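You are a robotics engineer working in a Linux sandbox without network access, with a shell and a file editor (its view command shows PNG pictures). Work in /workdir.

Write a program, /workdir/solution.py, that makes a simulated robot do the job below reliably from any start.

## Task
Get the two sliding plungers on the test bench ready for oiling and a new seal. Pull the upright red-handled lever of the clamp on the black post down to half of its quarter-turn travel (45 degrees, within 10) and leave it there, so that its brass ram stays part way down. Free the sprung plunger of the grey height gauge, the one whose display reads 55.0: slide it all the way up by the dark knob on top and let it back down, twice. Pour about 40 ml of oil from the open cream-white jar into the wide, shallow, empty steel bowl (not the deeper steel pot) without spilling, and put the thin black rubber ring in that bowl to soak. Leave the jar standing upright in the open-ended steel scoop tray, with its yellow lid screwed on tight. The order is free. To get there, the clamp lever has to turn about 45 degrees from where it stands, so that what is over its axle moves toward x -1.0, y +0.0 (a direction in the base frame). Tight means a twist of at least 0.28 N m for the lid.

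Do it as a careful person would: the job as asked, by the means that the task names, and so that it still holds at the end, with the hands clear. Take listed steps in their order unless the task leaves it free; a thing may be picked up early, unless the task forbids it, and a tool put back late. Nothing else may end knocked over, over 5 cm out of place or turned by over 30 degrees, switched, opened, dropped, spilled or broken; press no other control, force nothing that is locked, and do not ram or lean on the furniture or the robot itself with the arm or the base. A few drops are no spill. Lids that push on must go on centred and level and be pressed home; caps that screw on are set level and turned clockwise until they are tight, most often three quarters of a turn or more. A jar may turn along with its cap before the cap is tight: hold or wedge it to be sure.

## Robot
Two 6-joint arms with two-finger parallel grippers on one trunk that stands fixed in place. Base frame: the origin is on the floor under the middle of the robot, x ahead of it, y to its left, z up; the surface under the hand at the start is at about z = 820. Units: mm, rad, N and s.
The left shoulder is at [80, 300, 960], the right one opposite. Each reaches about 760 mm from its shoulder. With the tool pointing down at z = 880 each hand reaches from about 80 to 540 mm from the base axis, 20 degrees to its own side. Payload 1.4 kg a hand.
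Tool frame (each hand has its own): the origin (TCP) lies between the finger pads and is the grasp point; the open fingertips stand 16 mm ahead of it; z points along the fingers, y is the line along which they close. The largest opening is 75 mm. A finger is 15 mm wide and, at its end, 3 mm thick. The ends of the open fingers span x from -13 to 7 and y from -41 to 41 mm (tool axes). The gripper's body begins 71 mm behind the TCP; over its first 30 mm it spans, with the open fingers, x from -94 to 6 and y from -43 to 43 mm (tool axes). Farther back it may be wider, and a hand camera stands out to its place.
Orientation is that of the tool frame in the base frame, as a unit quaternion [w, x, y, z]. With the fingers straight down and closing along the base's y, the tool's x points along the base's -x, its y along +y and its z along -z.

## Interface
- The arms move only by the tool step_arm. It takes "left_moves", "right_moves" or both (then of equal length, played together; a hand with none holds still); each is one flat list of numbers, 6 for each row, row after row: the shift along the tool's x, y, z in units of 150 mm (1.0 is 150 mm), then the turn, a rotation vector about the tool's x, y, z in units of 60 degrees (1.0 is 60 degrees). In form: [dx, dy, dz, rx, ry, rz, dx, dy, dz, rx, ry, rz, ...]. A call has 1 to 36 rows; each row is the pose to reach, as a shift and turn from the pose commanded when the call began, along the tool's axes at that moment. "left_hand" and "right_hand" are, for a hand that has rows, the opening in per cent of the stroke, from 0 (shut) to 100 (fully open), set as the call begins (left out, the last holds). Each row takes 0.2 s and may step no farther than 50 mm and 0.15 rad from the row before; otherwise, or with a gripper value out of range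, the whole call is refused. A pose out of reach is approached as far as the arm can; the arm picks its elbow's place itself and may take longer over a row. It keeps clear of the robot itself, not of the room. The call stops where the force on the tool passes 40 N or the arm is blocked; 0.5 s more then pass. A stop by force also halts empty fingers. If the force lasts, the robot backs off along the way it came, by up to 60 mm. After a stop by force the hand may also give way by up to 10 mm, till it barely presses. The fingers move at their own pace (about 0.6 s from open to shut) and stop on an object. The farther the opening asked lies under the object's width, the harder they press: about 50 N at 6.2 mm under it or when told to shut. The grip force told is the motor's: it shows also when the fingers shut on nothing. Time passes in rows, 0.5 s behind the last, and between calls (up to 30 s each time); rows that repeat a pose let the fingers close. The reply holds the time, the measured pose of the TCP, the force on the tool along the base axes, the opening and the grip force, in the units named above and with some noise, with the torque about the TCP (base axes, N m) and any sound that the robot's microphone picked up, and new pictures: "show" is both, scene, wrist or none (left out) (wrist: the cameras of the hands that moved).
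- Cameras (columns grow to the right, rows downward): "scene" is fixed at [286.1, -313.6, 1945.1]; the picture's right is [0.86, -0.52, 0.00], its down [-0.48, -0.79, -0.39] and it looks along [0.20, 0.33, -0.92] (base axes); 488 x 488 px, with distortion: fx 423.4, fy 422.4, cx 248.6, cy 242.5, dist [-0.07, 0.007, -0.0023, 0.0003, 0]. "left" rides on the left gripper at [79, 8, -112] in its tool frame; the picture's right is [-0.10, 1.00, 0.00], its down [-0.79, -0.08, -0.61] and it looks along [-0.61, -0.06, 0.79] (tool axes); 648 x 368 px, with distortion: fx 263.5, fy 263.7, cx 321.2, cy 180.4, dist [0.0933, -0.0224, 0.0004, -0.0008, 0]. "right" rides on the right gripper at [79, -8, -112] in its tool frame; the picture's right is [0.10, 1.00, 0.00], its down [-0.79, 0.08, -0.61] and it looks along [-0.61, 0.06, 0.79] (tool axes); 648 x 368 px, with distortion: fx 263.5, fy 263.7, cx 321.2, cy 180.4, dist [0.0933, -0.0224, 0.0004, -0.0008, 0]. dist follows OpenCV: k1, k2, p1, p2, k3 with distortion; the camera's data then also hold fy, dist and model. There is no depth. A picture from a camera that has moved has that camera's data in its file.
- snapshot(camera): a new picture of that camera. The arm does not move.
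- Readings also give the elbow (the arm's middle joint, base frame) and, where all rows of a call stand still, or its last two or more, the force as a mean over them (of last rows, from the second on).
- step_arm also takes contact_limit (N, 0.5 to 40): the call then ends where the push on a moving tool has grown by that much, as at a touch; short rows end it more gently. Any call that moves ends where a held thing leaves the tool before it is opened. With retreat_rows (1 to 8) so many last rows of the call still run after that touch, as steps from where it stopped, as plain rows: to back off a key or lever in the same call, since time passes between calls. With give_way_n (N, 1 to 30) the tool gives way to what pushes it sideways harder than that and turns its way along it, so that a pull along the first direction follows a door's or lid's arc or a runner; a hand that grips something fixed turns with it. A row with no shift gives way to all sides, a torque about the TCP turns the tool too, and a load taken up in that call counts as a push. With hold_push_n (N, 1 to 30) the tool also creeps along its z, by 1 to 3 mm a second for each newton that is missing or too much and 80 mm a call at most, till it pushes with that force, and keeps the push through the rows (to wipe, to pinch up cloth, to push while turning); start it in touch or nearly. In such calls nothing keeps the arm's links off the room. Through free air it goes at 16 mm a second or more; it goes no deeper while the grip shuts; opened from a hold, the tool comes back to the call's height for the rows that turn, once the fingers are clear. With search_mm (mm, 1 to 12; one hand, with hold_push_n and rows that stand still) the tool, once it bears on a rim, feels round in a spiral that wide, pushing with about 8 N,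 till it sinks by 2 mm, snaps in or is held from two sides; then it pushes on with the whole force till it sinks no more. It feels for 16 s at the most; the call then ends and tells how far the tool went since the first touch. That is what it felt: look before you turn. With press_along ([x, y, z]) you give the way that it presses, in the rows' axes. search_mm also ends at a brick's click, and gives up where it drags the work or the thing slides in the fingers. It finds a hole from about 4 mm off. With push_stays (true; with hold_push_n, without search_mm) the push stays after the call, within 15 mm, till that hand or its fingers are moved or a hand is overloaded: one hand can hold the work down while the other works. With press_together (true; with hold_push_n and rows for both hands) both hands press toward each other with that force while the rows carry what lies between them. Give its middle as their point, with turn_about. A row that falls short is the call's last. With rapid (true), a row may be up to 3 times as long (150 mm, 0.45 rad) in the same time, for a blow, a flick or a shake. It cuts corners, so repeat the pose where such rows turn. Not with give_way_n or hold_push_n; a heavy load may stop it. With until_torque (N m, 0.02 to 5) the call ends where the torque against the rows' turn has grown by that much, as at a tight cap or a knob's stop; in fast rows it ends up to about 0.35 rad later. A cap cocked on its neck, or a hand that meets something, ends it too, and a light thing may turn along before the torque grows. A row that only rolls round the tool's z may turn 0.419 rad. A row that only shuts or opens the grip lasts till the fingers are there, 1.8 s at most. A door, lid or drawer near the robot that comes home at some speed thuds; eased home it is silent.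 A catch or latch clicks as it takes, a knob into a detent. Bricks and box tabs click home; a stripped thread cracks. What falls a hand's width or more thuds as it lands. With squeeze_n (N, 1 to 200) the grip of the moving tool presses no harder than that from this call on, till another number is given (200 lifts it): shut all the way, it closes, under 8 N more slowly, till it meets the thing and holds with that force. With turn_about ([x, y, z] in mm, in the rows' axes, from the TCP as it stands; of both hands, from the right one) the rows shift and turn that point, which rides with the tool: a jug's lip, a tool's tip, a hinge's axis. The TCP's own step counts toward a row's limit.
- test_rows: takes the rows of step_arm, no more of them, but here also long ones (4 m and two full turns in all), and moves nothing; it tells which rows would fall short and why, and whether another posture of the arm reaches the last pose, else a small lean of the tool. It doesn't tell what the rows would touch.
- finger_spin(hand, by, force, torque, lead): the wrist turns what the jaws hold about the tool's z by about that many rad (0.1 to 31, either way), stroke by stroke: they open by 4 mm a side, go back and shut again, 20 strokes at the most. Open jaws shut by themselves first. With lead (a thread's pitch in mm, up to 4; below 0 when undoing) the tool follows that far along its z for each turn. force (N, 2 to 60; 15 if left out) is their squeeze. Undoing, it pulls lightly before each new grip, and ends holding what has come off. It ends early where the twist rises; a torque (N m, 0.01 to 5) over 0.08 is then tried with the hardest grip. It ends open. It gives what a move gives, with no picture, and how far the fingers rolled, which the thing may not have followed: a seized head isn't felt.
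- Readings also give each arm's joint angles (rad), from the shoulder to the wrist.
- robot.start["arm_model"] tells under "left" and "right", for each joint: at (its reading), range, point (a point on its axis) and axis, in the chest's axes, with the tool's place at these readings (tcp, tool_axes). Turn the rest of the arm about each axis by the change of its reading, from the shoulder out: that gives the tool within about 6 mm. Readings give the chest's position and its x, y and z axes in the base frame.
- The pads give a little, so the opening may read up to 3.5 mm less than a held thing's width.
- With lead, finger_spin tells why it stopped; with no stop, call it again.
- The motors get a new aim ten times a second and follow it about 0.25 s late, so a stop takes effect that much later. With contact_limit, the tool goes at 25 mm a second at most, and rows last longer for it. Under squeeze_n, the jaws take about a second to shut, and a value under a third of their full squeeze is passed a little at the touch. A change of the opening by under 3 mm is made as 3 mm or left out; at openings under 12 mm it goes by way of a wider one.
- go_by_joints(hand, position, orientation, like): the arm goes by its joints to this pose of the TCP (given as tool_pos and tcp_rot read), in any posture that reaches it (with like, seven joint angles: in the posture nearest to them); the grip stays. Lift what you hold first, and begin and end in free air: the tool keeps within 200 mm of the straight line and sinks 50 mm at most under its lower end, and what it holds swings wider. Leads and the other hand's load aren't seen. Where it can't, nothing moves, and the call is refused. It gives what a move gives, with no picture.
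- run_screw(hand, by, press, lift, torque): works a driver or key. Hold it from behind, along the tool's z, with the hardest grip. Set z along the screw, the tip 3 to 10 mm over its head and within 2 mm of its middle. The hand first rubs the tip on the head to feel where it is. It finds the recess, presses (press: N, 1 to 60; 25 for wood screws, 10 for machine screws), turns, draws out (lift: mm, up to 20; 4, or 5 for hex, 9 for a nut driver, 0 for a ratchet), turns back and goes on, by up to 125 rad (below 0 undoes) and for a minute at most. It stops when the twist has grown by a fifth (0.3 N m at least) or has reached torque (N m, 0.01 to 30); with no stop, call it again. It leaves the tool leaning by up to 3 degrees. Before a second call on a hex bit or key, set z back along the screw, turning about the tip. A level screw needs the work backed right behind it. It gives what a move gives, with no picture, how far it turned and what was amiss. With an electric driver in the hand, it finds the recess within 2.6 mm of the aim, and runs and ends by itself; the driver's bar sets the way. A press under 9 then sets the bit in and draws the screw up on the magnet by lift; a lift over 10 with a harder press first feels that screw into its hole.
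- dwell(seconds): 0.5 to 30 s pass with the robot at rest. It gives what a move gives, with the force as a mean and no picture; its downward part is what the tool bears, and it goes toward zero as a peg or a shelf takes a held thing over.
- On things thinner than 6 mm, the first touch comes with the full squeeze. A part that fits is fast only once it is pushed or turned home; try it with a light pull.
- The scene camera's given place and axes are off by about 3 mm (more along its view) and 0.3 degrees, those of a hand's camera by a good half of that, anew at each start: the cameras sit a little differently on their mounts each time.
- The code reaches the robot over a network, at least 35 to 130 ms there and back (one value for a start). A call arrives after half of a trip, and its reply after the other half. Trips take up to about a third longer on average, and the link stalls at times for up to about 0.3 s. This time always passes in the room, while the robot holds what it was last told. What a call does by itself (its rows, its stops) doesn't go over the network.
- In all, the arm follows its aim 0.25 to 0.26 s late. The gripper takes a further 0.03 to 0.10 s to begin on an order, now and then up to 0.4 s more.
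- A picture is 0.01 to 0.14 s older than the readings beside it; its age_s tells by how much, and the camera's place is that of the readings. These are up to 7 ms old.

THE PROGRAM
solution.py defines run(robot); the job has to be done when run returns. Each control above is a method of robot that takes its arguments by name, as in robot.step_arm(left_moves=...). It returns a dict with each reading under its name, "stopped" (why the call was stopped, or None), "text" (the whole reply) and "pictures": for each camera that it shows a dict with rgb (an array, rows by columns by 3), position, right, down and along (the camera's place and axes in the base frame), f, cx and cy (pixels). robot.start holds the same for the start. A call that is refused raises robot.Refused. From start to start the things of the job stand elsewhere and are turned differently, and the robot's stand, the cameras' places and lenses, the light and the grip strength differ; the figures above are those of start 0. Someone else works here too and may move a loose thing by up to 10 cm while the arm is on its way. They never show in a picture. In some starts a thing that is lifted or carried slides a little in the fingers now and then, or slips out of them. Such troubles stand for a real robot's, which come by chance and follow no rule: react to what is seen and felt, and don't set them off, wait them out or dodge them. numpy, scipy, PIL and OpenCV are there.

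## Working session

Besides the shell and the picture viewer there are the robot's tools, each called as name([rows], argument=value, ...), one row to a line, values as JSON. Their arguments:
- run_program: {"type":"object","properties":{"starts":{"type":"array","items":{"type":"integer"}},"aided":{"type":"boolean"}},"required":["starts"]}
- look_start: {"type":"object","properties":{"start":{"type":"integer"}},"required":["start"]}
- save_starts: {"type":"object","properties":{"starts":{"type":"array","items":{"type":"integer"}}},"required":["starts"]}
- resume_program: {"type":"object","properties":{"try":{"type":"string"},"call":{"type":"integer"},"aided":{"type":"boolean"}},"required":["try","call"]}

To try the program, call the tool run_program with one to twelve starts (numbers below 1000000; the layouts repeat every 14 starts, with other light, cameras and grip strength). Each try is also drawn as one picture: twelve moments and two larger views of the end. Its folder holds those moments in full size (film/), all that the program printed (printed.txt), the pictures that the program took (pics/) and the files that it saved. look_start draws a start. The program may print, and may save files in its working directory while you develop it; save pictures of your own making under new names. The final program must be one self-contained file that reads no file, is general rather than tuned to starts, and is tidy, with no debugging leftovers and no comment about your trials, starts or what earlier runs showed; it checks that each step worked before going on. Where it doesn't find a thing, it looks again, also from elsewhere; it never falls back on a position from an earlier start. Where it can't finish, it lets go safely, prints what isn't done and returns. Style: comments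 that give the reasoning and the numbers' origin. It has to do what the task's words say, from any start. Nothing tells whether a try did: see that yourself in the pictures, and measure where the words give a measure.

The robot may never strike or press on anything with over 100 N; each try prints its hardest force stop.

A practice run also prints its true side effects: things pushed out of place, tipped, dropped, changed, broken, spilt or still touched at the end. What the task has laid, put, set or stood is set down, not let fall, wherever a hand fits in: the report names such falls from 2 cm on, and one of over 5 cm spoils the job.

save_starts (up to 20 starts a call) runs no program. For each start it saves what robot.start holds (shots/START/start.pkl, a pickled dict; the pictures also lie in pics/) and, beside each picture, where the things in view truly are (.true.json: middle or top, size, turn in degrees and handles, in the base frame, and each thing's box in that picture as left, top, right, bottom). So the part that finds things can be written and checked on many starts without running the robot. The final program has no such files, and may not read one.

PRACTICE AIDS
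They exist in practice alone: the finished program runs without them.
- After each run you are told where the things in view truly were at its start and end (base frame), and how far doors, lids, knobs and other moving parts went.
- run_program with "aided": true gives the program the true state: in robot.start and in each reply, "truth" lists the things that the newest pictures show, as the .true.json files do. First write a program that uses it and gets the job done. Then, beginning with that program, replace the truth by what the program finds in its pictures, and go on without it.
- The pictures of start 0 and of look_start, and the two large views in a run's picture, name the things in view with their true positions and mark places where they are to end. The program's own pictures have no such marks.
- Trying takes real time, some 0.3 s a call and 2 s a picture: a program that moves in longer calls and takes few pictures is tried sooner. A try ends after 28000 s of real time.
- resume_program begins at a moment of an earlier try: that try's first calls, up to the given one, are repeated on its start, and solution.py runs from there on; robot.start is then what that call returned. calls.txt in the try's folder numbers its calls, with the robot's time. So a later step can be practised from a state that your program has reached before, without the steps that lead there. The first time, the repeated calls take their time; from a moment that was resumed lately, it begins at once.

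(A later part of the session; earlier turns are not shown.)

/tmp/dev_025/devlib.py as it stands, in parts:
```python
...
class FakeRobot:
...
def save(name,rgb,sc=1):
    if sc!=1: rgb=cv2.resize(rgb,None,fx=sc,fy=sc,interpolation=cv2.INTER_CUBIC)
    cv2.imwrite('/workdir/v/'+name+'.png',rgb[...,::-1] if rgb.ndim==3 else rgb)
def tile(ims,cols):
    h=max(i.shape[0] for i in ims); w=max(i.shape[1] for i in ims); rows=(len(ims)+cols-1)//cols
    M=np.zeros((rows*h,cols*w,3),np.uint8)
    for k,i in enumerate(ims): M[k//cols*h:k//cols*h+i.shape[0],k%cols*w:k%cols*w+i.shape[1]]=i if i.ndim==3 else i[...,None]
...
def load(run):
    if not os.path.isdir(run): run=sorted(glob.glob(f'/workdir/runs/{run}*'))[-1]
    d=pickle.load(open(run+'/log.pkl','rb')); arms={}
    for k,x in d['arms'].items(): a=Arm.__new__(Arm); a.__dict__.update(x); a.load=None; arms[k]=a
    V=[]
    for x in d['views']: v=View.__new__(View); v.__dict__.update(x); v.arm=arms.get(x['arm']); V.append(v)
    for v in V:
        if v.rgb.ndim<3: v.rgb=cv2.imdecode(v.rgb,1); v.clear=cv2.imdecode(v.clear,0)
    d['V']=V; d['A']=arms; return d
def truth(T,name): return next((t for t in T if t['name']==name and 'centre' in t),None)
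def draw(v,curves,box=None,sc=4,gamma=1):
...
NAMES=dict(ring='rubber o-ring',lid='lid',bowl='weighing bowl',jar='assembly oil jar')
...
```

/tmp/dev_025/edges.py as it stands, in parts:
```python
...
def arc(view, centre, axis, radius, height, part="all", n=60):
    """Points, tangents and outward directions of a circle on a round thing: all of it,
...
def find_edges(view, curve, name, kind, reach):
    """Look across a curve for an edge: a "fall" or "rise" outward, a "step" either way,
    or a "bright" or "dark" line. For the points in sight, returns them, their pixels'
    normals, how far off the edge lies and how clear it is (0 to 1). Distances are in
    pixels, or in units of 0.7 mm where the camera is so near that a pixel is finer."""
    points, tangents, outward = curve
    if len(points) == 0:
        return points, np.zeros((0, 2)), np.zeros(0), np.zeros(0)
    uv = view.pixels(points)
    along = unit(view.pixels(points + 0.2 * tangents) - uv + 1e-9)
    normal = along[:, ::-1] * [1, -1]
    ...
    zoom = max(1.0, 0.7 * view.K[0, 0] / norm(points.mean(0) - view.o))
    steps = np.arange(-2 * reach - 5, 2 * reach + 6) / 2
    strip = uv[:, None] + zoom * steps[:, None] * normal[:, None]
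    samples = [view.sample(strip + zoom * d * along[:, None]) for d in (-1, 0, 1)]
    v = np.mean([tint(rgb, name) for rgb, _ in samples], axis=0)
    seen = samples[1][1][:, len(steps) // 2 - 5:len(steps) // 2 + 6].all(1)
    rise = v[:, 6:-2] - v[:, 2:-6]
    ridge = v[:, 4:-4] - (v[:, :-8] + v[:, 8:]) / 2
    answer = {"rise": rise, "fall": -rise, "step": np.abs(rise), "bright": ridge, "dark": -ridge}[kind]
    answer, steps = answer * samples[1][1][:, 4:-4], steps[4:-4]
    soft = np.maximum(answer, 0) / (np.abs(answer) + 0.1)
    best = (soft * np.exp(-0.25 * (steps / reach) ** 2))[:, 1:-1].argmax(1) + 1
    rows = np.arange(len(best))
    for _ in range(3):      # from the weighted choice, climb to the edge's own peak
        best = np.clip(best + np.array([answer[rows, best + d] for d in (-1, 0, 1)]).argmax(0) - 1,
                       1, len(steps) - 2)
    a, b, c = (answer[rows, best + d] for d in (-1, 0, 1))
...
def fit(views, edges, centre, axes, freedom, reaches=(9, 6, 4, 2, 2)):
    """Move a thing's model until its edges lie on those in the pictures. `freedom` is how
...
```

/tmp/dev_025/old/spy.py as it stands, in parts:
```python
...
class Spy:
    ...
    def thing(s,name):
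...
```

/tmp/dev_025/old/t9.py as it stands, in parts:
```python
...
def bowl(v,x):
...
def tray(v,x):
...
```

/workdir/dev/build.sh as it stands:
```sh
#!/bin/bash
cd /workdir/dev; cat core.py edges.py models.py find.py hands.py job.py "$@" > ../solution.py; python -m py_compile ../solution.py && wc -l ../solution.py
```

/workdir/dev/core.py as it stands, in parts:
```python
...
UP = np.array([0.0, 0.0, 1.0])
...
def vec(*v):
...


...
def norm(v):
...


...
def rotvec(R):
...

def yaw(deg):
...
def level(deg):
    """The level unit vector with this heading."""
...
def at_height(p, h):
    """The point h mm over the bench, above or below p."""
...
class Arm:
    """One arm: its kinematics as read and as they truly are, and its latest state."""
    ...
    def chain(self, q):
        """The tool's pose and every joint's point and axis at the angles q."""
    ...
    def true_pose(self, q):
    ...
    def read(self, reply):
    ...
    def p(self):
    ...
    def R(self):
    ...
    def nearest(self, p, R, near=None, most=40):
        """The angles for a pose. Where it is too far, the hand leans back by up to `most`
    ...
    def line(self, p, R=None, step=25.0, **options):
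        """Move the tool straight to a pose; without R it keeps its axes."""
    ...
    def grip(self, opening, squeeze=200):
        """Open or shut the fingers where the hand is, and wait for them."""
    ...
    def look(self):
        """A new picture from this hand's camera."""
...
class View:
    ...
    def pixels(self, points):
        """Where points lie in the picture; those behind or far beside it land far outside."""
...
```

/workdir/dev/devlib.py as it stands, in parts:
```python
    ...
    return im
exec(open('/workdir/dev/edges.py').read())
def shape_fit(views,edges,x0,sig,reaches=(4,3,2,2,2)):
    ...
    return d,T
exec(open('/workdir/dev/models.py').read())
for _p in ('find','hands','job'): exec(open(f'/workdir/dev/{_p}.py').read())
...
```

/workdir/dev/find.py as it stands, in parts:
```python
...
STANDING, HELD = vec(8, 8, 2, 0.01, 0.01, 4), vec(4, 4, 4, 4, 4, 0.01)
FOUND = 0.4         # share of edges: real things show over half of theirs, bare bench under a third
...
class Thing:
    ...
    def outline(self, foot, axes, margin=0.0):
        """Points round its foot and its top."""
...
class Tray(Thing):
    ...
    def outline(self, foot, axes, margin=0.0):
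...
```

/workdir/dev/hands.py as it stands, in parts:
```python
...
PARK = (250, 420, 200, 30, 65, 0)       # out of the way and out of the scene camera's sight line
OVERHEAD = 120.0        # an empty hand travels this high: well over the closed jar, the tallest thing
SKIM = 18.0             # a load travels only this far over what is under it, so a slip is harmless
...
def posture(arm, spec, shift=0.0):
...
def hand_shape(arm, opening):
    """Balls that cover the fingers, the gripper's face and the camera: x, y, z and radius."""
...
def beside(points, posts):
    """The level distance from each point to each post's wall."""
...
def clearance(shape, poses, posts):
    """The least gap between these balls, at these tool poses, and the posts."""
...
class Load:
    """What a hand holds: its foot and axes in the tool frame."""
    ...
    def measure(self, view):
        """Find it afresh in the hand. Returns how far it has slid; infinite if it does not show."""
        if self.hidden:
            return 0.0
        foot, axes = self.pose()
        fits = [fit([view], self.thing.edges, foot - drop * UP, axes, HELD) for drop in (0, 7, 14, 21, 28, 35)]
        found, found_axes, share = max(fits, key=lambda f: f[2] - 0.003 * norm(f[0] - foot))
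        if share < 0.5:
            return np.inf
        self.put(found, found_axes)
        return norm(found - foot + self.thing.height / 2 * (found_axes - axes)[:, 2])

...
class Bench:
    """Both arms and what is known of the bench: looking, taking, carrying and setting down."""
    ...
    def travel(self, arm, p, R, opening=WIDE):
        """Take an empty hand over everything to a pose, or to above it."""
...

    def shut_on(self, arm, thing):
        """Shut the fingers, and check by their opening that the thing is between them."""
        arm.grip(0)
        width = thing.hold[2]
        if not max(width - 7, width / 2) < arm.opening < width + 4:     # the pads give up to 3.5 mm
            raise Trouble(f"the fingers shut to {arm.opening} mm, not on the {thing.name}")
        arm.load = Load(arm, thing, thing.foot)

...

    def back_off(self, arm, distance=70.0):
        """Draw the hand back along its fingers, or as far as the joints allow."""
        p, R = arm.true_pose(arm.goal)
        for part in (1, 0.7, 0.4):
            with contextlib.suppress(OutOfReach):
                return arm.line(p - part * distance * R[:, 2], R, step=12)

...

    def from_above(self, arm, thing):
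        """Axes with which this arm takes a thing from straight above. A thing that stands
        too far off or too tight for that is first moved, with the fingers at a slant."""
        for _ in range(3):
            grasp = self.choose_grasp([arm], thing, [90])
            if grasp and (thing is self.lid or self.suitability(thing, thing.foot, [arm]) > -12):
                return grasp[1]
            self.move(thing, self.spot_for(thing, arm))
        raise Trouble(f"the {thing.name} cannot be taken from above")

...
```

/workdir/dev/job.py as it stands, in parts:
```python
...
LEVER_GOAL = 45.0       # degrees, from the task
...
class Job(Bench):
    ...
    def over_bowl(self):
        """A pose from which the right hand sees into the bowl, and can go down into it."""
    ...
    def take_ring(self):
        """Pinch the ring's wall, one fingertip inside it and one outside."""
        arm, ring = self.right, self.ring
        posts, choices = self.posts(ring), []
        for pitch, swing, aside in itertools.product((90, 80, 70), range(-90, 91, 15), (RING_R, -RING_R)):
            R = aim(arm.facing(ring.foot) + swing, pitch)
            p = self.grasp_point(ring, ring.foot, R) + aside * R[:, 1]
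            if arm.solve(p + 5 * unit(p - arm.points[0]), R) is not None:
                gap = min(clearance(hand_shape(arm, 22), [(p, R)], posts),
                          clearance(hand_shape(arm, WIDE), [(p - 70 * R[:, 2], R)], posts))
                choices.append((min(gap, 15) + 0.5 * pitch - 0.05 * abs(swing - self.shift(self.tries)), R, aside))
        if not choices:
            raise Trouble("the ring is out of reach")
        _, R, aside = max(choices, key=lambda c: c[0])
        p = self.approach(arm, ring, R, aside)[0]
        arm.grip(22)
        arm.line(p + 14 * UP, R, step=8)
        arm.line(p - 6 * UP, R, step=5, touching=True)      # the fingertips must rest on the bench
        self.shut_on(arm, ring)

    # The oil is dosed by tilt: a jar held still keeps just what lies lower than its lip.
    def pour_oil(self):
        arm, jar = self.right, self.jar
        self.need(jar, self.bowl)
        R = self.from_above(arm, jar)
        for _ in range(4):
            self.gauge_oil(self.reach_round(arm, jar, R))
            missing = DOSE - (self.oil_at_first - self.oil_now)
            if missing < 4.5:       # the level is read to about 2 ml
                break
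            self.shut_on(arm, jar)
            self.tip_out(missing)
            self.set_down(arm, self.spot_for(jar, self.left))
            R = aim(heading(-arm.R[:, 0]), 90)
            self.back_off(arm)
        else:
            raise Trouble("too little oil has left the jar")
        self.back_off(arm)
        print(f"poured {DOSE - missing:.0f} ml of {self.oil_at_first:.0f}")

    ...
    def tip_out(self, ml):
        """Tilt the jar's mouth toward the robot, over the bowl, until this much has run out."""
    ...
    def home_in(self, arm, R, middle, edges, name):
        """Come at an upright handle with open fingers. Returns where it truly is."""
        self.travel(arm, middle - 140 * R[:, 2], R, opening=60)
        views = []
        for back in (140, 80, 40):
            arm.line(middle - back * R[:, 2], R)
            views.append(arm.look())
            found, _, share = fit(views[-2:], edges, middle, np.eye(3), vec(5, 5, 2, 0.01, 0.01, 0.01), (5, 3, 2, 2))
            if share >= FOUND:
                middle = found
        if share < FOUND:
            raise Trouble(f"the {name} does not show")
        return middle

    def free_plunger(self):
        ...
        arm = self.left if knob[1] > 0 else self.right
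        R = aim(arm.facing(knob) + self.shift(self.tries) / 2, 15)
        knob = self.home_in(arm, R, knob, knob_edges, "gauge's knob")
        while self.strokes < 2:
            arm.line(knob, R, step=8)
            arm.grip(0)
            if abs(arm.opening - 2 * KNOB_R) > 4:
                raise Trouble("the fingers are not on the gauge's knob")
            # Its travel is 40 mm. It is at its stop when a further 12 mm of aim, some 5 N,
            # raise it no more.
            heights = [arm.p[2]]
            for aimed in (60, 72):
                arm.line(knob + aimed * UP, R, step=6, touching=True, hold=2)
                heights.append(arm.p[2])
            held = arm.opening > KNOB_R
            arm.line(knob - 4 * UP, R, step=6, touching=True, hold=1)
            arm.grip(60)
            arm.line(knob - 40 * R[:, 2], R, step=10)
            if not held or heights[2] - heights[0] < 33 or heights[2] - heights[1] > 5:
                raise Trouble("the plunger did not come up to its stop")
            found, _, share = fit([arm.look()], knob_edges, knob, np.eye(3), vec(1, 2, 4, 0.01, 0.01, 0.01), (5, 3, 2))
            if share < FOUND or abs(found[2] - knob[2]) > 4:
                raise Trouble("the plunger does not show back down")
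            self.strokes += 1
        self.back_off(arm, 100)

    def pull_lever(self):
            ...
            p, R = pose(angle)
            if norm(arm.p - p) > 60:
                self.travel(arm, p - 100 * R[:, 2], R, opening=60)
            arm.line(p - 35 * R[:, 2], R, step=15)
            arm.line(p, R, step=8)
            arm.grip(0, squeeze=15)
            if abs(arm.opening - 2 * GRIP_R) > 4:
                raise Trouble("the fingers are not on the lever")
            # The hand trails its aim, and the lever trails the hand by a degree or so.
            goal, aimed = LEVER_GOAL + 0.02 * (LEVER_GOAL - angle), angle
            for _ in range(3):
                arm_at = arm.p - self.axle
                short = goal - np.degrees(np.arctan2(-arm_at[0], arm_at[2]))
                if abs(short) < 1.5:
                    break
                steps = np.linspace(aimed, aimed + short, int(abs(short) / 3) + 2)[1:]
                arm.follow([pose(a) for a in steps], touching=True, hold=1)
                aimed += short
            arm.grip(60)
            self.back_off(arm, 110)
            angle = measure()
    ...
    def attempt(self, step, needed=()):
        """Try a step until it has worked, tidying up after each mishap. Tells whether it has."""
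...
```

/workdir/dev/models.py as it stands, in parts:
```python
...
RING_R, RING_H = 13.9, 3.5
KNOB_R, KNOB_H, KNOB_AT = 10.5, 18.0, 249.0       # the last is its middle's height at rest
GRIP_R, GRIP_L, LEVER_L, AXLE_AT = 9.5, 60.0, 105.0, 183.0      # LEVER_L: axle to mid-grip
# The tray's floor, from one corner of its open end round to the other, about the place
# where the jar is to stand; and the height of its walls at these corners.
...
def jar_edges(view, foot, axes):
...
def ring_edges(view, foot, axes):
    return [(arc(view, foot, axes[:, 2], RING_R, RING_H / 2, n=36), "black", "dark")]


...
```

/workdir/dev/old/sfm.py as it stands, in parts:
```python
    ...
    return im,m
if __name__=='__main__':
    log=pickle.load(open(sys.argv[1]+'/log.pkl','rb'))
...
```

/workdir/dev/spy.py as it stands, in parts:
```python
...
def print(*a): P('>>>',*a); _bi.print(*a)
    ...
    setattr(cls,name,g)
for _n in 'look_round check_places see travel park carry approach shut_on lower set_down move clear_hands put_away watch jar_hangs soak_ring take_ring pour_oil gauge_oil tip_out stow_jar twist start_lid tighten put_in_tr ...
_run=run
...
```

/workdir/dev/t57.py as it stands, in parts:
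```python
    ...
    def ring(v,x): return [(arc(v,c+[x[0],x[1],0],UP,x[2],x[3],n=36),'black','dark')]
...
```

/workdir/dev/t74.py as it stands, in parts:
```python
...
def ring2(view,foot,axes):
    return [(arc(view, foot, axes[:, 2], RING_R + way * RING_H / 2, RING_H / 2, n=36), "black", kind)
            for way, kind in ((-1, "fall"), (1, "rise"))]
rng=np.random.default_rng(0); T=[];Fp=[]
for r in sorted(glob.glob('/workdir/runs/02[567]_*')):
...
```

```bash
cd /workdir/dev; python - <<'E'
import re
def sub(f,a,b):
    t=open(f).read(); assert t.count(a)==1,(f,a,t.count(a)); open(f,'w').write(t.replace(a,b))
sub('models.py','''    return [(arc(view, foot, axes[:, 2], RING_R, RING_H / 2, n=36), "black", "dark")]
''','''    return [(arc(view, foot, axes[:, 2], RING_R + way * RING_H / 2, RING_H / 2, n=36), "black", kind)
            for way, kind in ((-1, "fall"), (1, "rise"))]
''')
sub('edges.py','''or a "bright" or "dark" line. For''','''or a "bright" line. For''')
sub('edges.py','''"bright": ridge, "dark": -ridge}[kind]''','''"bright": ridge}[kind]''')
open('edges.py','a').write('''

def best_fit(views, edges, centre, offsets, *rest):
    """The best of the fits that begin at these offsets, as any one may settle on a
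    highlight. Of two that are as good, the nearer counts."""
    fits = [fit(views, edges, centre + offset, *rest) for offset in offsets]
    return max(fits, key=lambda f: f[2] - 0.003 * norm(f[0] - centre))
''')
sub('hands.py','''        fits = [fit([view], self.thing.edges, foot - drop * UP, axes, HELD) for drop in (0, 7, 14, 21, 28, 35)]
        found, found_axes, share = max(fits, key=lambda f: f[2] - 0.003 * norm(f[0] - foot))
''','''        found, found_axes, share = best_fit([view], self.thing.edges, foot, np.outer(range(0, 36, 7), -UP), axes, HELD)
''')
sub('hands.py','''    def shut_on(self, arm, thing):
        """Shut the fingers, and check by their opening that the thing is between them."""
        arm.grip(0)
''','''    def shut_on(self, arm, thing, squeeze=200):
        """Shut the fingers, and check by their opening that the thing is between them."""
        arm.grip(0, squeeze)
''')
sub('job.py','''        arm.line(p - 6 * UP, R, step=5, touching=True)      # the fingertips must rest on the bench
        self.shut_on(arm, ring)
''','''        arm.line(p - 6 * UP, R, step=5, touching=True)      # the fingertips must rest on the bench
        self.shut_on(arm, ring, squeeze=25)                 # which also makes them shut slowly
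''')
sub('job.py','''            found, _, share = fit(views[-2:], edges, middle, np.eye(3), vec(5, 5, 2, 0.01, 0.01, 0.01), (5, 3, 2, 2))
''','''            found, _, share = best_fit(views[-2:], edges, middle, np.outer(range(-8, 9, 4), R[:, 1]), np.eye(3),
                                       vec(5, 5, 2, 0.01, 0.01, 0.01), (5, 3, 2, 2))
''')
sub('job.py','''            # Its travel is 40 mm. It is at its stop when a further 12 mm of aim, some 5 N,
            # raise it no more.
            heights = [arm.p[2]]
            for aimed in (60, 72):
                arm.line(knob + aimed * UP, R, step=6, touching=True, hold=2)
                heights.append(arm.p[2])
            held = arm.opening > KNOB_R
''','''            # Its spring takes some 2 N. It is at its stop when a harder pull raises it no more.
            heights, top = [arm.p[2]], knob + KNOB_TRAVEL * UP
            arm.line(top, R, step=5, touching=True)
            for force in (4, 7):
                arm.line(top, R, touching=True, push=force * UP, hold=10)
                heights.append(arm.p[2])
            held = arm.opening > KNOB_R
            arm.line(top, R, touching=True, hold=7)
''')
sub('job.py','''            arm.line(knob - 4 * UP, R, step=6, touching=True, hold=1)
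''','''            arm.line(knob - 4 * UP, R, step=5, touching=True, hold=1)
''')
sub('job.py','''heights[2] - heights[0] < 33 or heights[2] - heights[1] > 5:''','''heights[2] - heights[0] < KNOB_TRAVEL - 4 or heights[2] - heights[1] > 7:''')
sub('job.py','''            found, _, share = fit([arm.look()], knob_edges, knob, np.eye(3), vec(1, 2, 4, 0.01, 0.01, 0.01), (5, 3, 2))
            if share < FOUND or abs(found[2] - knob[2]) > 4:
''','''            found, _, share = best_fit([arm.look()], knob_edges, knob, np.outer((-4, 0, 4), R[:, 1]), np.eye(3),
                                       vec(1, 2, 4, 0.01, 0.01, 0.01), (5, 3, 2))
            if share < FOUND or abs(found[2] - knob[2]) > 5:
''')
sub('models.py','''KNOB_R, KNOB_H, KNOB_AT = 10.5, 18.0, 249.0       # the last is its middle's height at rest
''','''KNOB_R, KNOB_H, KNOB_AT = 10.5, 18.0, 249.0       # the last is its middle's height at rest
KNOB_TRAVEL = 40.0
''')
sub('job.py','''            # The hand trails its aim, and the lever trails the hand by a degree or so.
            goal, aimed = LEVER_GOAL + 0.02 * (LEVER_GOAL - angle), angle
''','''            aimed = angle       # the hand trails its aim, so it is led on by what it falls short
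''')
sub('job.py','''short = goal - np.degrees''','''short = LEVER_GOAL - np.degrees''')
sub('job.py','''            if missing < 4.5:       # the level is read to about 2 ml
                break
            self.shut_on(arm, jar)
            self.tip_out(missing)
''','''            if missing < 4:         # the level is read to about 2 ml
                break
            self.shut_on(arm, jar)
            self.tip_out(0.94 * missing)    # on the low side, as too little can be made good
''')
E
grep -h "^>>> poured\|HOLD" ../runs/027_*/out.txt | cut -c1-60 | paste - - | head -20; grep -n "def shut_on" -A8 hands.py; grep -n '"dark"' *.py | grep -v "^t"
```

```text
  HOLD aimed 76.9 believed 77.4 c=[433.0, -151.0, 953.0] t=7	>>> poured 47 ml of 110
  HOLD aimed 77.7 believed 77.8 c=[461.0, -144.0, 953.0] t=7	>>> poured 43 ml of 107
  HOLD aimed 75.4 believed 75.2 c=[465.0, -161.0, 946.0] t=7	  HOLD aimed 76.0 believed 75.9 c=[463.0, -161.0, 947.0] t=7
>>> poured 41 ml of 116	  HOLD aimed 79.5 believed 79.9 c=[531.0, -234.0, 953.0] t=8
>>> poured 42 ml of 100	  HOLD aimed 74.8 believed 75.6 c=[540.0, -75.0, 952.0] t=76
>>> poured 41 ml of 118	  HOLD aimed 81.4 believed 81.3 c=[554.0, -200.0, 956.0] t=8
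  HOLD aimed 82.1 believed 81.9 c=[550.0, -201.0, 954.0] t=8	>>> poured 40 ml of 93
  HOLD aimed 78.7 believed 79.0 c=[437.0, -239.0, 954.0] t=8	>>> poured 41 ml of 103
  HOLD aimed 82.1 believed 82.1 c=[500.0, -107.0, 956.0] t=8	>>> poured 39 ml of 90
  HOLD aimed 80.6 believed 80.2 c=[550.0, -160.0, 954.0] t=8	>>> poured 39 ml of 96
  HOLD aimed 80.2 believed 80.2 c=[453.0, -172.0, 954.0] t=8	>>> poured 40 ml of 97
  HOLD aimed 82.3 believed 82.1 c=[493.0, -171.0, 955.0] t=8	>>> poured 37 ml of 90
  HOLD aimed 73.7 believed 74.0 c=[546.0, -196.0, 948.0] t=7	>>> poured 37 ml of 123
278:    def shut_on(self, arm, thing, squeeze=200):
279-        """Shut the fingers, and check by their opening that the thing is between them."""
280-        arm.grip(0, squeeze)
281-        width = thing.hold[2]
282-        if not max(width - 7, width / 2) < arm.opening < width + 4:     # the pads give up to 3.5 mm
283-            raise Trouble(f"the fingers shut to {arm.opening} mm, not on the {thing.name}")
284-        arm.load = Load(arm, thing, thing.foot)
285-
286-    def take(self, arm, R, thing):
find.py:69:                    answer = (np.minimum(inner, outer) - line if kind == "dark" else
find.py:129:    ring = Thing("ring", RING_R + 2, RING_H, ring_edges, [(RING_R, RING_H / 2, 4.0, "grey", "dark")],
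```

```bash
cd /workdir/dev; grep -n "not where" -B3 ../runs/02[5-7]_*/out.txt | grep "fit v\|not where" | awk '{print $1,$2,$3,$4,$5,$6,$7,$8,$9}' | grep "not where" | cut -c1-120; python - <<'E'
from devlib import *
for r in sorted(glob.glob('/workdir/runs/02[5-7]_*')):
    d=load(r); out=[]
    for n in ('rubber o-ring','lid','weighing bowl','assembly oil jar','steel scoop tray goal'):
        prev=None
        for v in d['V']:
            t=truth(v.truth or [],n)
            if not t: continue
            c=np.array(t['centre'])
            if prev is not None and norm(c-prev[0])>12 and abs(c[2]-prev[0][2])<3 and ('approach' in v.tag or 'look' in v.tag or 'check' in v.tag or 'carry' in v.tag) : out.append((n,prev[1],v.tag,(c-prev[0]).round()))
            prev=(c,v.tag)
    out=[o for o in out if 'carry' not in o[1] and 'carry' not in o[2] or o[0] in('weighing bowl','steel scoop tray goal')]
    if out: print(r[-10:],out)
print([t['name'] for t in d['truth0']])
E
```

```text
../runs/026_start51/out.txt:88:>>> trouble: the jar is not where it was
../runs/027_start62/out.txt:13:>>> trouble: the ring is not where it was
../runs/027_start68/out.txt:15:>>> trouble: the ring is not where it was
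../runs/027_start68/out.txt:44:>>> trouble: the ring is not where it was
25_start51 [('rubber o-ring', 'gauge_oil.see', 'check_places', array([-28., -41.,   0.])), ('lid', 'gauge_oil.see', 'check_places.look_round', array([27., 22.,  0.])), ('weighing bowl', 'gauge_oil.see', 'check_places', array([-28., -42.,   0.])), ('assembly oil jar', 'gauge_oil.see', 'check_places', array([ 162., -146.,    0.]))]
26_start51 [('rubber o-ring', 'approach.see', 'check_places', array([48., 15.,  0.]))]
27_start58 [('rubber o-ring', 'approach.see', 'check_places', array([39., 91.,  0.]))]
['clamp lever', 'gauge lifting knob', 'rubber o-ring', 'weigh bowl', 'assembly oil jar', 'weighing bowl', 'steel scoop tray', 'steel scoop tray', 'capped sample valve', 'capped sample valve', 'water pot', 'capped sample valve', 'lid', 'tally button', 'sample valve', 'sample valve']
```

```bash
cd /workdir/dev; sed -n 1,40p ../runs/027_start62/out.txt | cut -c1-190; sed -n 78,100p ../runs/026_start51/out.txt | cut -c1-190; python - <<'E'
from devlib import *
d=load('027_start58')
for t in d['truth0']: print({k:v for k,v in t.items() if k!='box'})
E
```

```text
[4 t6.8] check_places 
[4 t6.8] look_round
  found [('ring', True, array([ 384., -107.])), ('lid', True, array([394.,  34.])), ('jar', True, array([467., -54.])), ('bowl', True, array([ 403., -242.])), ('tray', True, array([437., 253
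[47 t63.5] soak_ring
[47 t63.5] take_ring
[47 t63.5] approach right ring  13.9
    49 r n1 p=[ 372.9 -105.2  955.7] e=[ 2.8  2.  -0. ] F=[-3. -4. -2.] o=75.0
  fit v21 ring [ 383.1 -105.3  819.7] d=[-0.9  1.8 -0.3] tilt=0.0 share=0.92 c=[380.0, -113.0, 822.0] t=0
    51 r n3 p=[ 367.5 -106.4  905.9] e=[-1.7 -1.1  0.1] F=[3. 2. 3.] o=75.0
  fit v22 ring [ 383.1 -106.2  820.1] d=[ 0.1 -0.9  0.1] tilt=0.0 share=0.36 c=[380.0, -113.0, 822.0] t=0
  fit v22 ring [ 383.1 -106.2  820.1] d=[ 0.1 -0.9  0.1] tilt=0.0 share=0.36 c=[380.0, -113.0, 822.0] t=0
  fit v23 ring [ 384.4 -109.7  820. ] d=[ 1.3 -4.5  0. ] tilt=0.0 share=0.68 c=[380.0, -113.0, 822.0] t=0
>>> trouble: the ring is not where it was
    54 r n6 p=[ 366.9 -106.8  905.3] e=[-0.6 -0.4 -0.6] F=[ 1. -0.  2.] o=75.0
    55 r n6 p=[ 367.6 -105.8  976.1] e=[-0.4  0.1  0.2] F=[-3. -3. -2.] o=75.0
[56 t97.8] check_places 
  fit v24 ring [ 384.7 -110.   820. ] d=[ 0.4 -0.2  0. ] tilt=0.0 share=1.00 c=[380.0, -113.0, 822.0] t=0
  fit v24 lid [395.2  32.7 820. ] d=[ 1.7 -1.4  0. ] tilt=0.0 share=1.00 
  fit v24 jar [467.3 -56.9 820. ] d=[ 0.1 -3.3 -0. ] tilt=0.0 share=0.93 c=[463.0, -60.0, 864.0] t=0
  fit v24 bowl [ 403. -243.  820.] d=[-0.4 -1.  -0. ] tilt=0.0 share=0.93 c=[397.0, -247.0, 848.0] t=0
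  fit v24 tray [435.9 251.5 819.9] d=[-0.8 -1.1 -0.1] tilt=0.0 share=0.83 
[57 t97.8] soak_ring
    59 r n6 p=[ 400.2 -243.4  952.3] e=[ 0.  -0.1  0.1] F=[-4. -1. -1.] o=75.0
  fit v25 bowl [ 403.1 -239.8  816.9] d=[-0.4  2.3 -3.1] tilt=0.0 share=0.74 c=[397.0, -247.0, 848.0] t=0
  fit v25 ring [ 389.4 -277.3  819.9] d=[-2.4  2.5 -0.1] tilt=0.0 share=0.07 c=[380.0, -113.0, 822.0] t=0
  fit v25 ring [ 370.1 -217.5  820. ] d=[ 0.7 -0.2  0. ] tilt=0.0 share=0.11 c=[380.0, -113.0, 822.0] t=0
  fit v25 ring [ 416.2 -204.4  820. ] d=[ 0.6 -2.1 -0. ] tilt=0.0 share=0.07 c=[380.0, -113.0, 822.0] t=0
[60 t102.2] take_ring
[60 t102.2] approach right ring  13.9
    62 r n1 p=[ 369.  -109.2  955.2] e=[-1.5  0.5 -0.8] F=[4. 4. 3.] o=75.0
  fit v26 ring [ 382.9 -105.2  820.2] d=[-1.4  4.5  0.2] tilt=0.0 share=0.94 c=[380.0, -113.0, 822.0] t=0
    64 r n2 p=[ 370.4 -105.   907. ] e=[1.3 0.2 0.8] F=[ 1. -0.  2.] o=75.0
  fit v27 ring [ 381.9 -104.6  820. ] d=[-1.   0.6 -0. ] tilt=0.0 share=0.41 c=[380.0, -113.0, 822.0] t=0
    66 r n6 p=[ 369.7 -105.7  906. ] e=[-0.7 -0.7 -1. ] F=[-0. -0.  1.] o=21.7
    67 r n8 p=[ 367.5 -103.3  850.3] e=[-0.6  1.3  0.2] F=[0. 0. 2.] o=21.7
    68 r n5 p=[ 368.6 -105.5  836.6] e=[ 0.5 -1.   6.6] F=[2. 2. 7.] o=21.8
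[68 t113.8] shut_on right ring
    69 r n6 p=[ 369.7 -106.2  837.2] e=[ 1.7 -1.9  7.2] F=[2. 2. 7.] o=4.4
[69 t115.9] carry right [ 403.1 -239.8  941.9] 
    70 r n27 p=[ 402.4 -240.   941.4] e=[-0.8 -0.4 -0.5] F=[-0.  2. -0.] o=4.4
  found [('lid', True, array([395.,  38.])), ('jar', True, array([500.,  17.])), ('bowl', True, array([ 428., -173.])), ('tray', True, array([430., 200.]))] 272.0 [667.5  70.  820. ] [ 700. 
[166 t255.5] pour_oil
[166 t255.5] move jar [322.  -5. 820.]
[166 t255.5] approach right jar 
    168 r n1 p=[465.9   4.3 971.5] e=[3.9 1.9 1.1] F=[-5. -2. -2.] o=75.0
  fit v67 jar [505.7  21.1 823.5] d=[5.3 4.4 3.5] tilt=0.0 share=0.98 c=[495.0, 9.0, 864.0] t=0
    170 r n2 p=[480.5  13.3 925.5] e=[-2.9  0.4 -2. ] F=[0. 1. 1.] o=75.0
  fit v68 jar [506.3  21.9 818.7] d=[ 0.6  0.8 -1.3] tilt=0.0 share=0.20 c=[495.0, 9.0, 864.0] t=0
  fit v68 jar [485.4  10.9 814.8] d=[ 1.   2.3 -5.2] tilt=0.0 share=0.41 c=[495.0, 9.0, 864.0] t=0
  fit v69 jar [480.1   4.6 820. ] d=[-4.4 -4.  -0. ] tilt=0.0 share=0.40 c=[495.0, 9.0, 864.0] t=0
>>> trouble: the jar is not where it was
    173 r n6 p=[483.1  14.8 920.2] e=[ 2.6  1.6 -5.3] F=[3. 3. 0.] o=75.0
    174 r n6 p=[459.7   3.4 988.3] e=[ 0.5 -1.9 -3.7] F=[-4. -4. -4.] o=75.0
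[175 t273.1] check_places 
  fit v70 lid [394.9  37.4 820. ] d=[ 0.1 -0.2 -0. ] tilt=0.0 share=0.86 
  fit v70 jar [486.2  12.2 820. ] d=[0.8 1.3 0. ] tilt=0.0 share=0.37 c=[495.0, 9.0, 864.0] t=0
  fit v70 bowl [ 425.  -174.6  820. ] d=[-3.  -1.6 -0. ] tilt=0.0 share=0.70 c=[419.0, -183.0, 848.0] t=0
  fit v70 tray [430.1 197.8 820. ] d=[ 0.6 -1.9 -0. ] tilt=0.0 share=0.74 
[176 t273.1] look_round
  found [('lid', True, array([394.,  37.])), ('jar', True, array([501.,  17.])), ('bowl', True, array([ 427., -174.])), ('tray', True, array([429., 200.]))] 272.0 [667.5  70.  820. ] [ 700. 
[211 t318.2] pour_oil
[211 t318.2] move jar [322.  -5. 820.]
[211 t318.2] approach left jar 
{'name': 'clamp lever', 'centre': [688.0, -258.0, 1068.0], 'handles': [[688.0, -259.0, 1108.0]], 'moves': 'turns', 'axis': [0.0, -1.0, 0.0], 'pivot': [688.0, -244.0, 1003.0], 'now': 0.0, 'shut_open': [0.0, 90.0]}
{'name': 'gauge lifting knob', 'centre': [670.0, 60.0, 1030.0], 'handles': [[670.0, 60.0, 1069.0]], 'moves': 'slides', 'axis': [0.0, 0.0, 1.0], 'now': -0.0, 'shut_open': [0.0, 40.0]}
{'name': 'rubber o-ring', 'centre': [288.0, -158.0, 822.0], 'size': [32.0, 30.0, 4.0], 'yaw': 100.0, 'tilt': 0, 'foot_top_z': [820.0, 824.0]}
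{'name': 'weigh bowl', 'top': [425.0, -175.0, 824.0], 'size': [76.0, 76.0], 'yaw': 166.0}
{'name': 'assembly oil jar', 'centre': [503.0, -40.0, 864.0], 'size': [68.0, 68.0, 88.0], 'yaw': 101.0, 'tilt': 0, 'foot_top_z': [820.0, 908.0]}
{'name': 'weighing bowl', 'centre': [425.0, -175.0, 848.0], 'size': [120.0, 117.0, 55.0], 'yaw': 166.0, 'tilt': 0, 'foot_top_z': [820.0, 875.0]}
{'name': 'steel scoop tray', 'top': [454.0, 217.0, 822.0], 'size': [80.0, 70.0], 'yaw': 73.0}
{'name': 'steel scoop tray', 'centre': [442.0, 195.0, 855.0], 'size': [172.0, 151.0, 70.0], 'yaw': 73.0, 'tilt': 0, 'foot_top_z': [820.0, 890.0]}
{'name': 'water pot', 'centre': [650.0, -380.0, 865.0], 'size': [110.0, 107.0, 90.0], 'yaw': 180.0, 'tilt': 0, 'foot_top_z': [820.0, 910.0]}
{'name': 'lid', 'centre': [390.0, 30.0, 827.0], 'size': [58.0, 57.0, 15.0], 'yaw': -180.0, 'tilt': 0, 'foot_top_z': [820.0, 835.0]}
{'name': 'clamp ram', 'centre': [660.0, -230.0, 982.0], 'moves': 'slides', 'axis': [0.0, 0.0, -1.0], 'now': 0.0, 'shut_open': [0.0, 33.0]}
{'name': 'marker cap', 'centre': [623.0, -110.0, 830.0], 'size': [18.0, 20.0, 44.0], 'yaw': -10.0, 'tilt': 90, 'foot_top_z': [820.0, 841.0]}
{'name': 'sponge', 'centre': [630.0, -495.0, 836.0], 'corners': [[600.0, -540.0, 849.0], [660.0, -540.0, 823.0], [660.0, -450.0, 823.0], [600.0, -450.0, 823.0]], 'top_z': 852.0}
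{'name': 'dust cap', 'centre': [628.0, 336.0, 889.0], 'size': [13.0, 12.0, 13.0], 'yaw': -180.0, 'tilt': 0, 'foot_top_z': [882.0, 895.0]}
{'name': 'capped sample valve', 'centre': [628.0, 336.0, 862.0], 'size': [18.0, 18.0, 60.0], 'yaw': -180.0, 'tilt': 0, 'foot_top_z': [832.0, 892.0]}
{'name': 'dust cap', 'centre': [628.0, 384.0, 889.0], 'size': [13.0, 12.0, 13.0], 'yaw': -180.0, 'tilt': 0, 'foot_top_z': [882.0, 895.0]}
```

```bash
cd /workdir/dev; cat > t75.py <<'E'
from devlib import *
ims=[]
d=load('026_start51'); V=d['V']
for f in d['fits']:
    if f['name']=='jar' and 67<=f['views'][-1]<=70:
        v=V[f['views'][-1]]; uv=v.pixels(f['r'][0]+44*UP)[0].astype(int); w=100 if v.arm else 33
        print(f['views'],f['tag'],f['c0'].round(1),f['r'][0].round(1),round(f['r'][2],2))
        im=draw(v,[e[0][0][::2] for e in jar_edges(v,*f['r'][:2])],(max(0,uv[0]-w),max(0,uv[1]-w),uv[0]+w,uv[1]+w),2 if v.arm else 6,.8); ims.append(im)
save('a',tile(ims[:6],3))
E
python t75.py
```

```text
[67] pour_oil.move.approach.see [500.3  16.6 820. ] [505.7  21.1 823.5] 0.98
[68] pour_oil.move.approach.see [505.7  21.1 820. ] [506.3  21.9 818.7] 0.2
[68] pour_oil.move.approach.see [484.4   8.6 820. ] [485.4  10.9 814.8] 0.41
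[69] pour_oil.move.approach.see [484.4   8.6 820. ] [480.1   4.6 820. ] 0.4
[70] check_places [485.4  10.9 820. ] [486.2  12.2 820. ] 0.37
```

View /workdir/v/a.png

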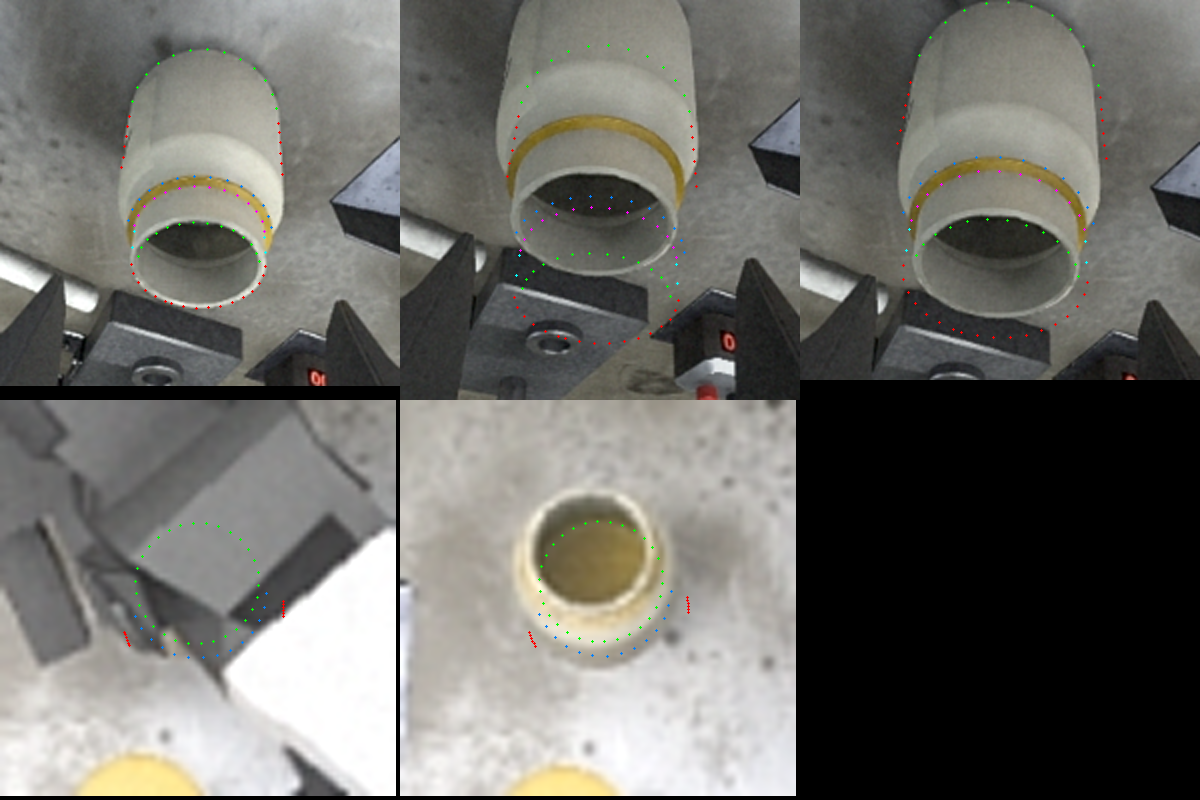

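```bash
cd /workdir/dev; ls ../shots | head -30; cat > plan_sim.py <<'E'
from devlib import *
import traceback, collections
LAY={}
for r in sorted(glob.glob('/workdir/runs/02[5-7]_*')):
    s=int(r.split('start')[1]); d=pickle.load(open(r+'/log.pkl','rb')); T={}
    for ts in [d['truth0']]+[v['truth'] or [] for v in d['views'][:21]]:
        for t in ts: T.setdefault(t['name']+('' if 'centre' in t else ' goal'),t)
    line=next(l for l in open(r+'/out.txt') if 'found' in l)
    front=float(line.split(']))]')[1].split()[0])
    LAY.setdefault(s%14,[]).append((T,{k:a['errors'] for k,a in d['arms'].items()},front))
START=pickle.load(open('/workdir/shots/0/start.pkl','rb'))
class Dummy:
    def without(s,*a): return s
W={}
def _play(self,qs,opening=None,touching=False,push=None,**o):
    job=W['job']
    if opening is not None:
        if opening>0: self.opening=opening
        else: self.opening=W['width'](self)
    held=self.load.thing if self.load else None
    skip=[t for t in job.loose if t is held or t is W.get('target')]
    posts=np.vstack([t.posts() for t in job.loose if t not in skip]); names=sum([[t.name]*len(t.posts()) for t in job.loose if t not in skip],[])
    shape=hand_shape(self,self.opening)
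    if held: shape=np.vstack([shape,np.pad(held.outline(self.load.foot,self.load.axes),((0,0),(0,1)))])
    poses=[self.true_pose(q) for q in qs]
    stack=[f.name for f in traceback.extract_stack()]
    for n in set(names):
        g=clearance(shape,poses,posts[[x==n for x in names]])
        if n=='bowl' and ('soak_ring' in stack and 'take_ring' not in stack): continue
        if n=='jar' and 'start_lid' in stack and 'from_above' not in stack and 'take' not in stack: continue
        if n in('jar','closed jar','lid','ring') and ('back_off' in stack or 'lower' in stack) and norm((getattr(job,{'closed jar':'closed'}.get(n,n)).foot-self.p)[:2])<45: continue
        if g<3: W['hits'].append((round(g),n,'.'.join(stack[stack.index('attempt')+1:-1])))
    steps=[self.goal]+list(qs)
    for a,b in zip(steps,steps[1:]):
        (p,R),(p2,R2)=self.chain(a)[:2],self.chain(b)[:2]
        if norm(p-p2)>45 or norm(rotvec(R.T@R2))>.14: W['hits'].append((0,'step','.'.join(stack[-5:-1])))
    self.q=self.goal=self.sent=qs[-1]
Arm.play=_play; Arm.look=lambda s:Dummy(); Bench.scene=lambda s:Dummy()
fit=lambda views,edges,c,a,*r:(c,a,1.0)
Load.measure=lambda s,v:0.0
def _see(s,arm,t): t.foot=at_height(t.foot,0); return Dummy()
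Bench.see=_see; Bench.check_places=lambda s,n:None
_ap=Bench.approach
def _approach(s,arm,t,*a):
    W['width']=lambda arm:t.hold[2]; r=_ap(s,arm,t,*a); W['target']=t; return r
Bench.approach=_approach
_sh=Bench.shut_on
def _shut(s,*a,**k): _sh(s,*a,**k); W['target']=None
Bench.shut_on=_shut
def _gauge(s,looks):
    s.oil_now=W['oil'] if s.oil_aimed is None else s.oil_aimed
    if s.oil_at_first is None: s.oil_at_first=s.oil_now
Job.gauge_oil=_gauge
def _rib(s):
    s.travel(s.right,*s.over_bowl()); return norm(s.ring.foot-s.bowl.foot)<50
Job.ring_in_bowl=_rib
_ti=Job.tighten
def _tighten(s):
    W['width']=lambda arm:68; s.left.torque=2*UP; s.right.torque=0*UP; _ti(s)
Job.tighten=_tighten
def print(*a):
    if 'trouble' in a[0]: W['trouble'].append(a[0][9:])
import builtins
def one(seed,which=None,reach=100):
    rng=np.random.default_rng(seed); lay=sorted(LAY)[seed%13]; T,E,front=LAY[lay][rng.integers(len(LAY[lay]))]
    job=Job(FakeRobot(START)); W.update(job=job,hits=[],trouble=[],target=None,oil=rng.uniform(88,125))
    for a in job.arms: a.errors=E[a.side]
    job.front=front; job.scene_errors=np.zeros(6)
    for k,n in NAMES.items(): t=getattr(job,k); t.foot=at_height(T[n]['centre'],0); t.sure=True
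    g=T['steel scoop tray goal']; c=T['steel scoop tray']; job.tray.foot=at_height(g['top'],0); job.tray.axes=yaw(g['yaw']); job.tray.sure=True
    job.gauge=at_height(T['gauge lifting knob']['centre'],0)-[12,0,0]; job.clamp=at_height(T['clamp lever']['centre'],0)
    t=getattr(job,which) if which else job.loose[rng.integers(5)]
    for _ in range(200):
        old=t.foot; t.foot=old+level(rng.uniform(0,360))*rng.uniform(40,reach); own=t.posts()
        if (beside(own[:,:3],job.posts(t))-own[:,2:3]).min()>15 and (own[:,0]-own[:,2]).min()>front+5 and t.foot[0]<540: break
        t.foot=old
    where=(lay,t.name,old[:2].round(),t.foot[:2].round())
    for a in job.arms: job.travel(a,*posture(a,PARK)) if False else None
    for a in job.arms: a.q=a.goal=a.sent=a.nearest(*posture(a,PARK))
    ok=[job.attempt(s) for s in (job.soak_ring,job.pour_oil,job.stow_jar)]
    return where,ok,W['trouble'],W['hits']
if __name__=='__main__':
    lo,hi=int(sys.argv[1]),int(sys.argv[2]); which=sys.argv[3] if len(sys.argv)>3 else None; bad=0
    for s in range(lo,hi):
        try: where,ok,tr,hits=one(s,which)
        except Exception: builtins.print(s,traceback.format_exc()[-600:]); continue
        bad+=not all(ok)
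        if tr or hits: builtins.print(s,where,'OK' if all(ok) else ok,dict(collections.Counter(tr)),sorted(set(hits))[:2],flush=True)
    builtins.print('bad',bad,'of',hi-lo)
E
time python plan_sim.py 0 8
```

```text
0
1
10
12
13
14
15
16
17
18
19
2
3
4
5
6
7
8
9
poured 38 ml of 98
0 r/dev/plan_sim.py", line 85, in <module>
    try: where,ok,tr,hits=one(s,which)
                          ~~~^^^^^^^^^
  File "/workdir/dev/plan_sim.py", line 80, in one
    ok=[job.attempt(s) for s in (job.soak_ring,job.pour_oil,job.stow_jar)]
        ~~~~~~~~~~~^^^
  File "<string>", line 405, in attempt
  File "<string>", line 153, in stow_jar
  File "<string>", line 203, in start_lid
  File "<string>", line 214, in jar_hangs
  File "<string>", line 86, in fit
  File "<string>", line 24, in body_edges
  File "<string>", line 28, in flanks
AttributeError: 'Dummy' object has no attribute 'o'

poured 38 ml of 123
1 r/dev/plan_sim.py", line 85, in <module>
    try: where,ok,tr,hits=one(s,which)
                          ~~~^^^^^^^^^
  File "/workdir/dev/plan_sim.py", line 80, in one
    ok=[job.attempt(s) for s in (job.soak_ring,job.pour_oil,job.stow_jar)]
        ~~~~~~~~~~~^^^
  File "<string>", line 405, in attempt
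  File "<string>", line 153, in stow_jar
  File "<string>", line 203, in start_lid
  File "<string>", line 214, in jar_hangs
  File "<string>", line 86, in fit
  File "<string>", line 24, in body_edges
  File "<string>", line 28, in flanks
AttributeError: 'Dummy' object has no attribute 'o'

poured 38 ml of 99
2 r/dev/plan_sim.py", line 85, in <module>
    try: where,ok,tr,hits=one(s,which)
                          ~~~^^^^^^^^^
  File "/workdir/dev/plan_sim.py", line 80, in one
    ok=[job.attempt(s) for s in (job.soak_ring,job.pour_oil,job.stow_jar)]
        ~~~~~~~~~~~^^^
  File "<string>", line 405, in attempt
  File "<string>", line 153, in stow_jar
  File "<string>", line 203, in start_lid
  File "<string>", line 214, in jar_hangs
  File "<string>", line 86, in fit
  File "<string>", line 24, in body_edges
  File "<string>", line 28, in flanks
AttributeError: 'Dummy' object has no attribute 'o'

poured 38 ml of 97
3 r/dev/plan_sim.py", line 85, in <module>
    try: where,ok,tr,hits=one(s,which)
                          ~~~^^^^^^^^^
  File "/workdir/dev/plan_sim.py", line 80, in one
    ok=[job.attempt(s) for s in (job.soak_ring,job.pour_oil,job.stow_jar)]
        ~~~~~~~~~~~^^^
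  File "<string>", line 405, in attempt
  File "<string>", line 153, in stow_jar
  File "<string>", line 203, in start_lid
  File "<string>", line 214, in jar_hangs
  File "<string>", line 86, in fit
  File "<string>", line 24, in body_edges
  File "<string>", line 28, in flanks
AttributeError: 'Dummy' object has no attribute 'o'

poured 38 ml of 107
4 r/dev/plan_sim.py", line 85, in <module>
    try: where,ok,tr,hits=one(s,which)
                          ~~~^^^^^^^^^
  File "/workdir/dev/plan_sim.py", line 80, in one
    ok=[job.attempt(s) for s in (job.soak_ring,job.pour_oil,job.stow_jar)]
        ~~~~~~~~~~~^^^
  File "<string>", line 405, in attempt
  File "<string>", line 153, in stow_jar
  File "<string>", line 203, in start_lid
  File "<string>", line 214, in jar_hangs
  File "<string>", line 86, in fit
  File "<string>", line 24, in body_edges
  File "<string>", line 28, in flanks
AttributeError: 'Dummy' object has no attribute 'o'

poured 38 ml of 118
5 r/dev/plan_sim.py", line 85, in <module>
    try: where,ok,tr,hits=one(s,which)
                          ~~~^^^^^^^^^
  File "/workdir/dev/plan_sim.py", line 80, in one
    ok=[job.attempt(s) for s in (job.soak_ring,job.pour_oil,job.stow_jar)]
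        ~~~~~~~~~~~^^^
  File "<string>", line 405, in attempt
  File "<string>", line 153, in stow_jar
  File "<string>", line 203, in start_lid
  File "<string>", line 214, in jar_hangs
  File "<string>", line 86, in fit
  File "<string>", line 24, in body_edges
  File "<string>", line 28, in flanks
AttributeError: 'Dummy' object has no attribute 'o'

poured 38 ml of 101
6 r/dev/plan_sim.py", line 85, in <module>
    try: where,ok,tr,hits=one(s,which)
                          ~~~^^^^^^^^^
  File "/workdir/dev/plan_sim.py", line 80, in one
    ok=[job.attempt(s) for s in (job.soak_ring,job.pour_oil,job.stow_jar)]
        ~~~~~~~~~~~^^^
  File "<string>", line 405, in attempt
  File "<string>", line 153, in stow_jar
  File "<string>", line 203, in start_lid
  File "<string>", line 214, in jar_hangs
  File "<string>", line 86, in fit
  File "<string>", line 24, in body_edges
  File "<string>", line 28, in flanks
AttributeError: 'Dummy' object has no attribute 'o'

poured 38 ml of 111
7 r/dev/plan_sim.py", line 85, in <module>
    try: where,ok,tr,hits=one(s,which)
                          ~~~^^^^^^^^^
  File "/workdir/dev/plan_sim.py", line 80, in one
    ok=[job.attempt(s) for s in (job.soak_ring,job.pour_oil,job.stow_jar)]
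        ~~~~~~~~~~~^^^
  File "<string>", line 405, in attempt
  File "<string>", line 153, in stow_jar
  File "<string>", line 203, in start_lid
  File "<string>", line 214, in jar_hangs
  File "<string>", line 86, in fit
  File "<string>", line 24, in body_edges
  File "<string>", line 28, in flanks
AttributeError: 'Dummy' object has no attribute 'o'

bad 0 of 8
real	0m16.546s
user	0m16.558s
sys	0m0.156s
```

```bash
cd /workdir/dev; sed -i 's/^import builtins$/import builtins, devlib\ndevlib.fit=fit; devlib.print=print/; s/format_exc()\[-600:\]/format_exc()[-200:]/' plan_sim.py; time python plan_sim.py 0 10 | cut -c1-330
```

```text
0 (0, 'bowl', array([ 396., -167.]), array([ 436., -157.])) OK {} [(-1, 'closed jar', 'stow_jar._tighten.tighten.back_off.line.follow'), (-1, 'closed jar', 'stow_jar._tighten.tighten.line.follow')]
2 (2, 'lid', array([390.,  30.]), array([408., -12.])) OK {} [(0, 'closed jar', 'stow_jar._tighten.tighten.grip'), (0, 'closed jar', 'stow_jar._tighten.tighten.line.follow')]
3 (3, 'ring', array([436., -69.]), array([ 460., -140.])) OK {} [(2, 'closed jar', 'stow_jar._tighten.tighten.grip'), (2, 'closed jar', 'stow_jar._tighten.tighten.line.follow')]
5 (5, 'tray', array([389., 240.]), array([448., 261.])) OK {} [(1, 'closed jar', 'stow_jar._tighten.tighten.grip'), (1, 'closed jar', 'stow_jar._tighten.tighten.line.follow')]
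6 (6, 'jar', array([463., -60.]), array([ 504., -137.])) OK {} [(0, 'closed jar', 'stow_jar._tighten.tighten.grip'), (0, 'closed jar', 'stow_jar._tighten.tighten.line.follow')]
9 (9, 'tray', array([426., 193.]), array([357., 141.])) OK {'the right hand cannot reach [337. 295. 964.]': 1} [(-7, 'tray', 'pour_oil.set_down.lower.grip'), (-7, 'tray', 'pour_oil.set_down.lower.line.follow')]
bad 0 of 10
real	0m24.061s
user	0m24.071s
sys	0m0.180s
```

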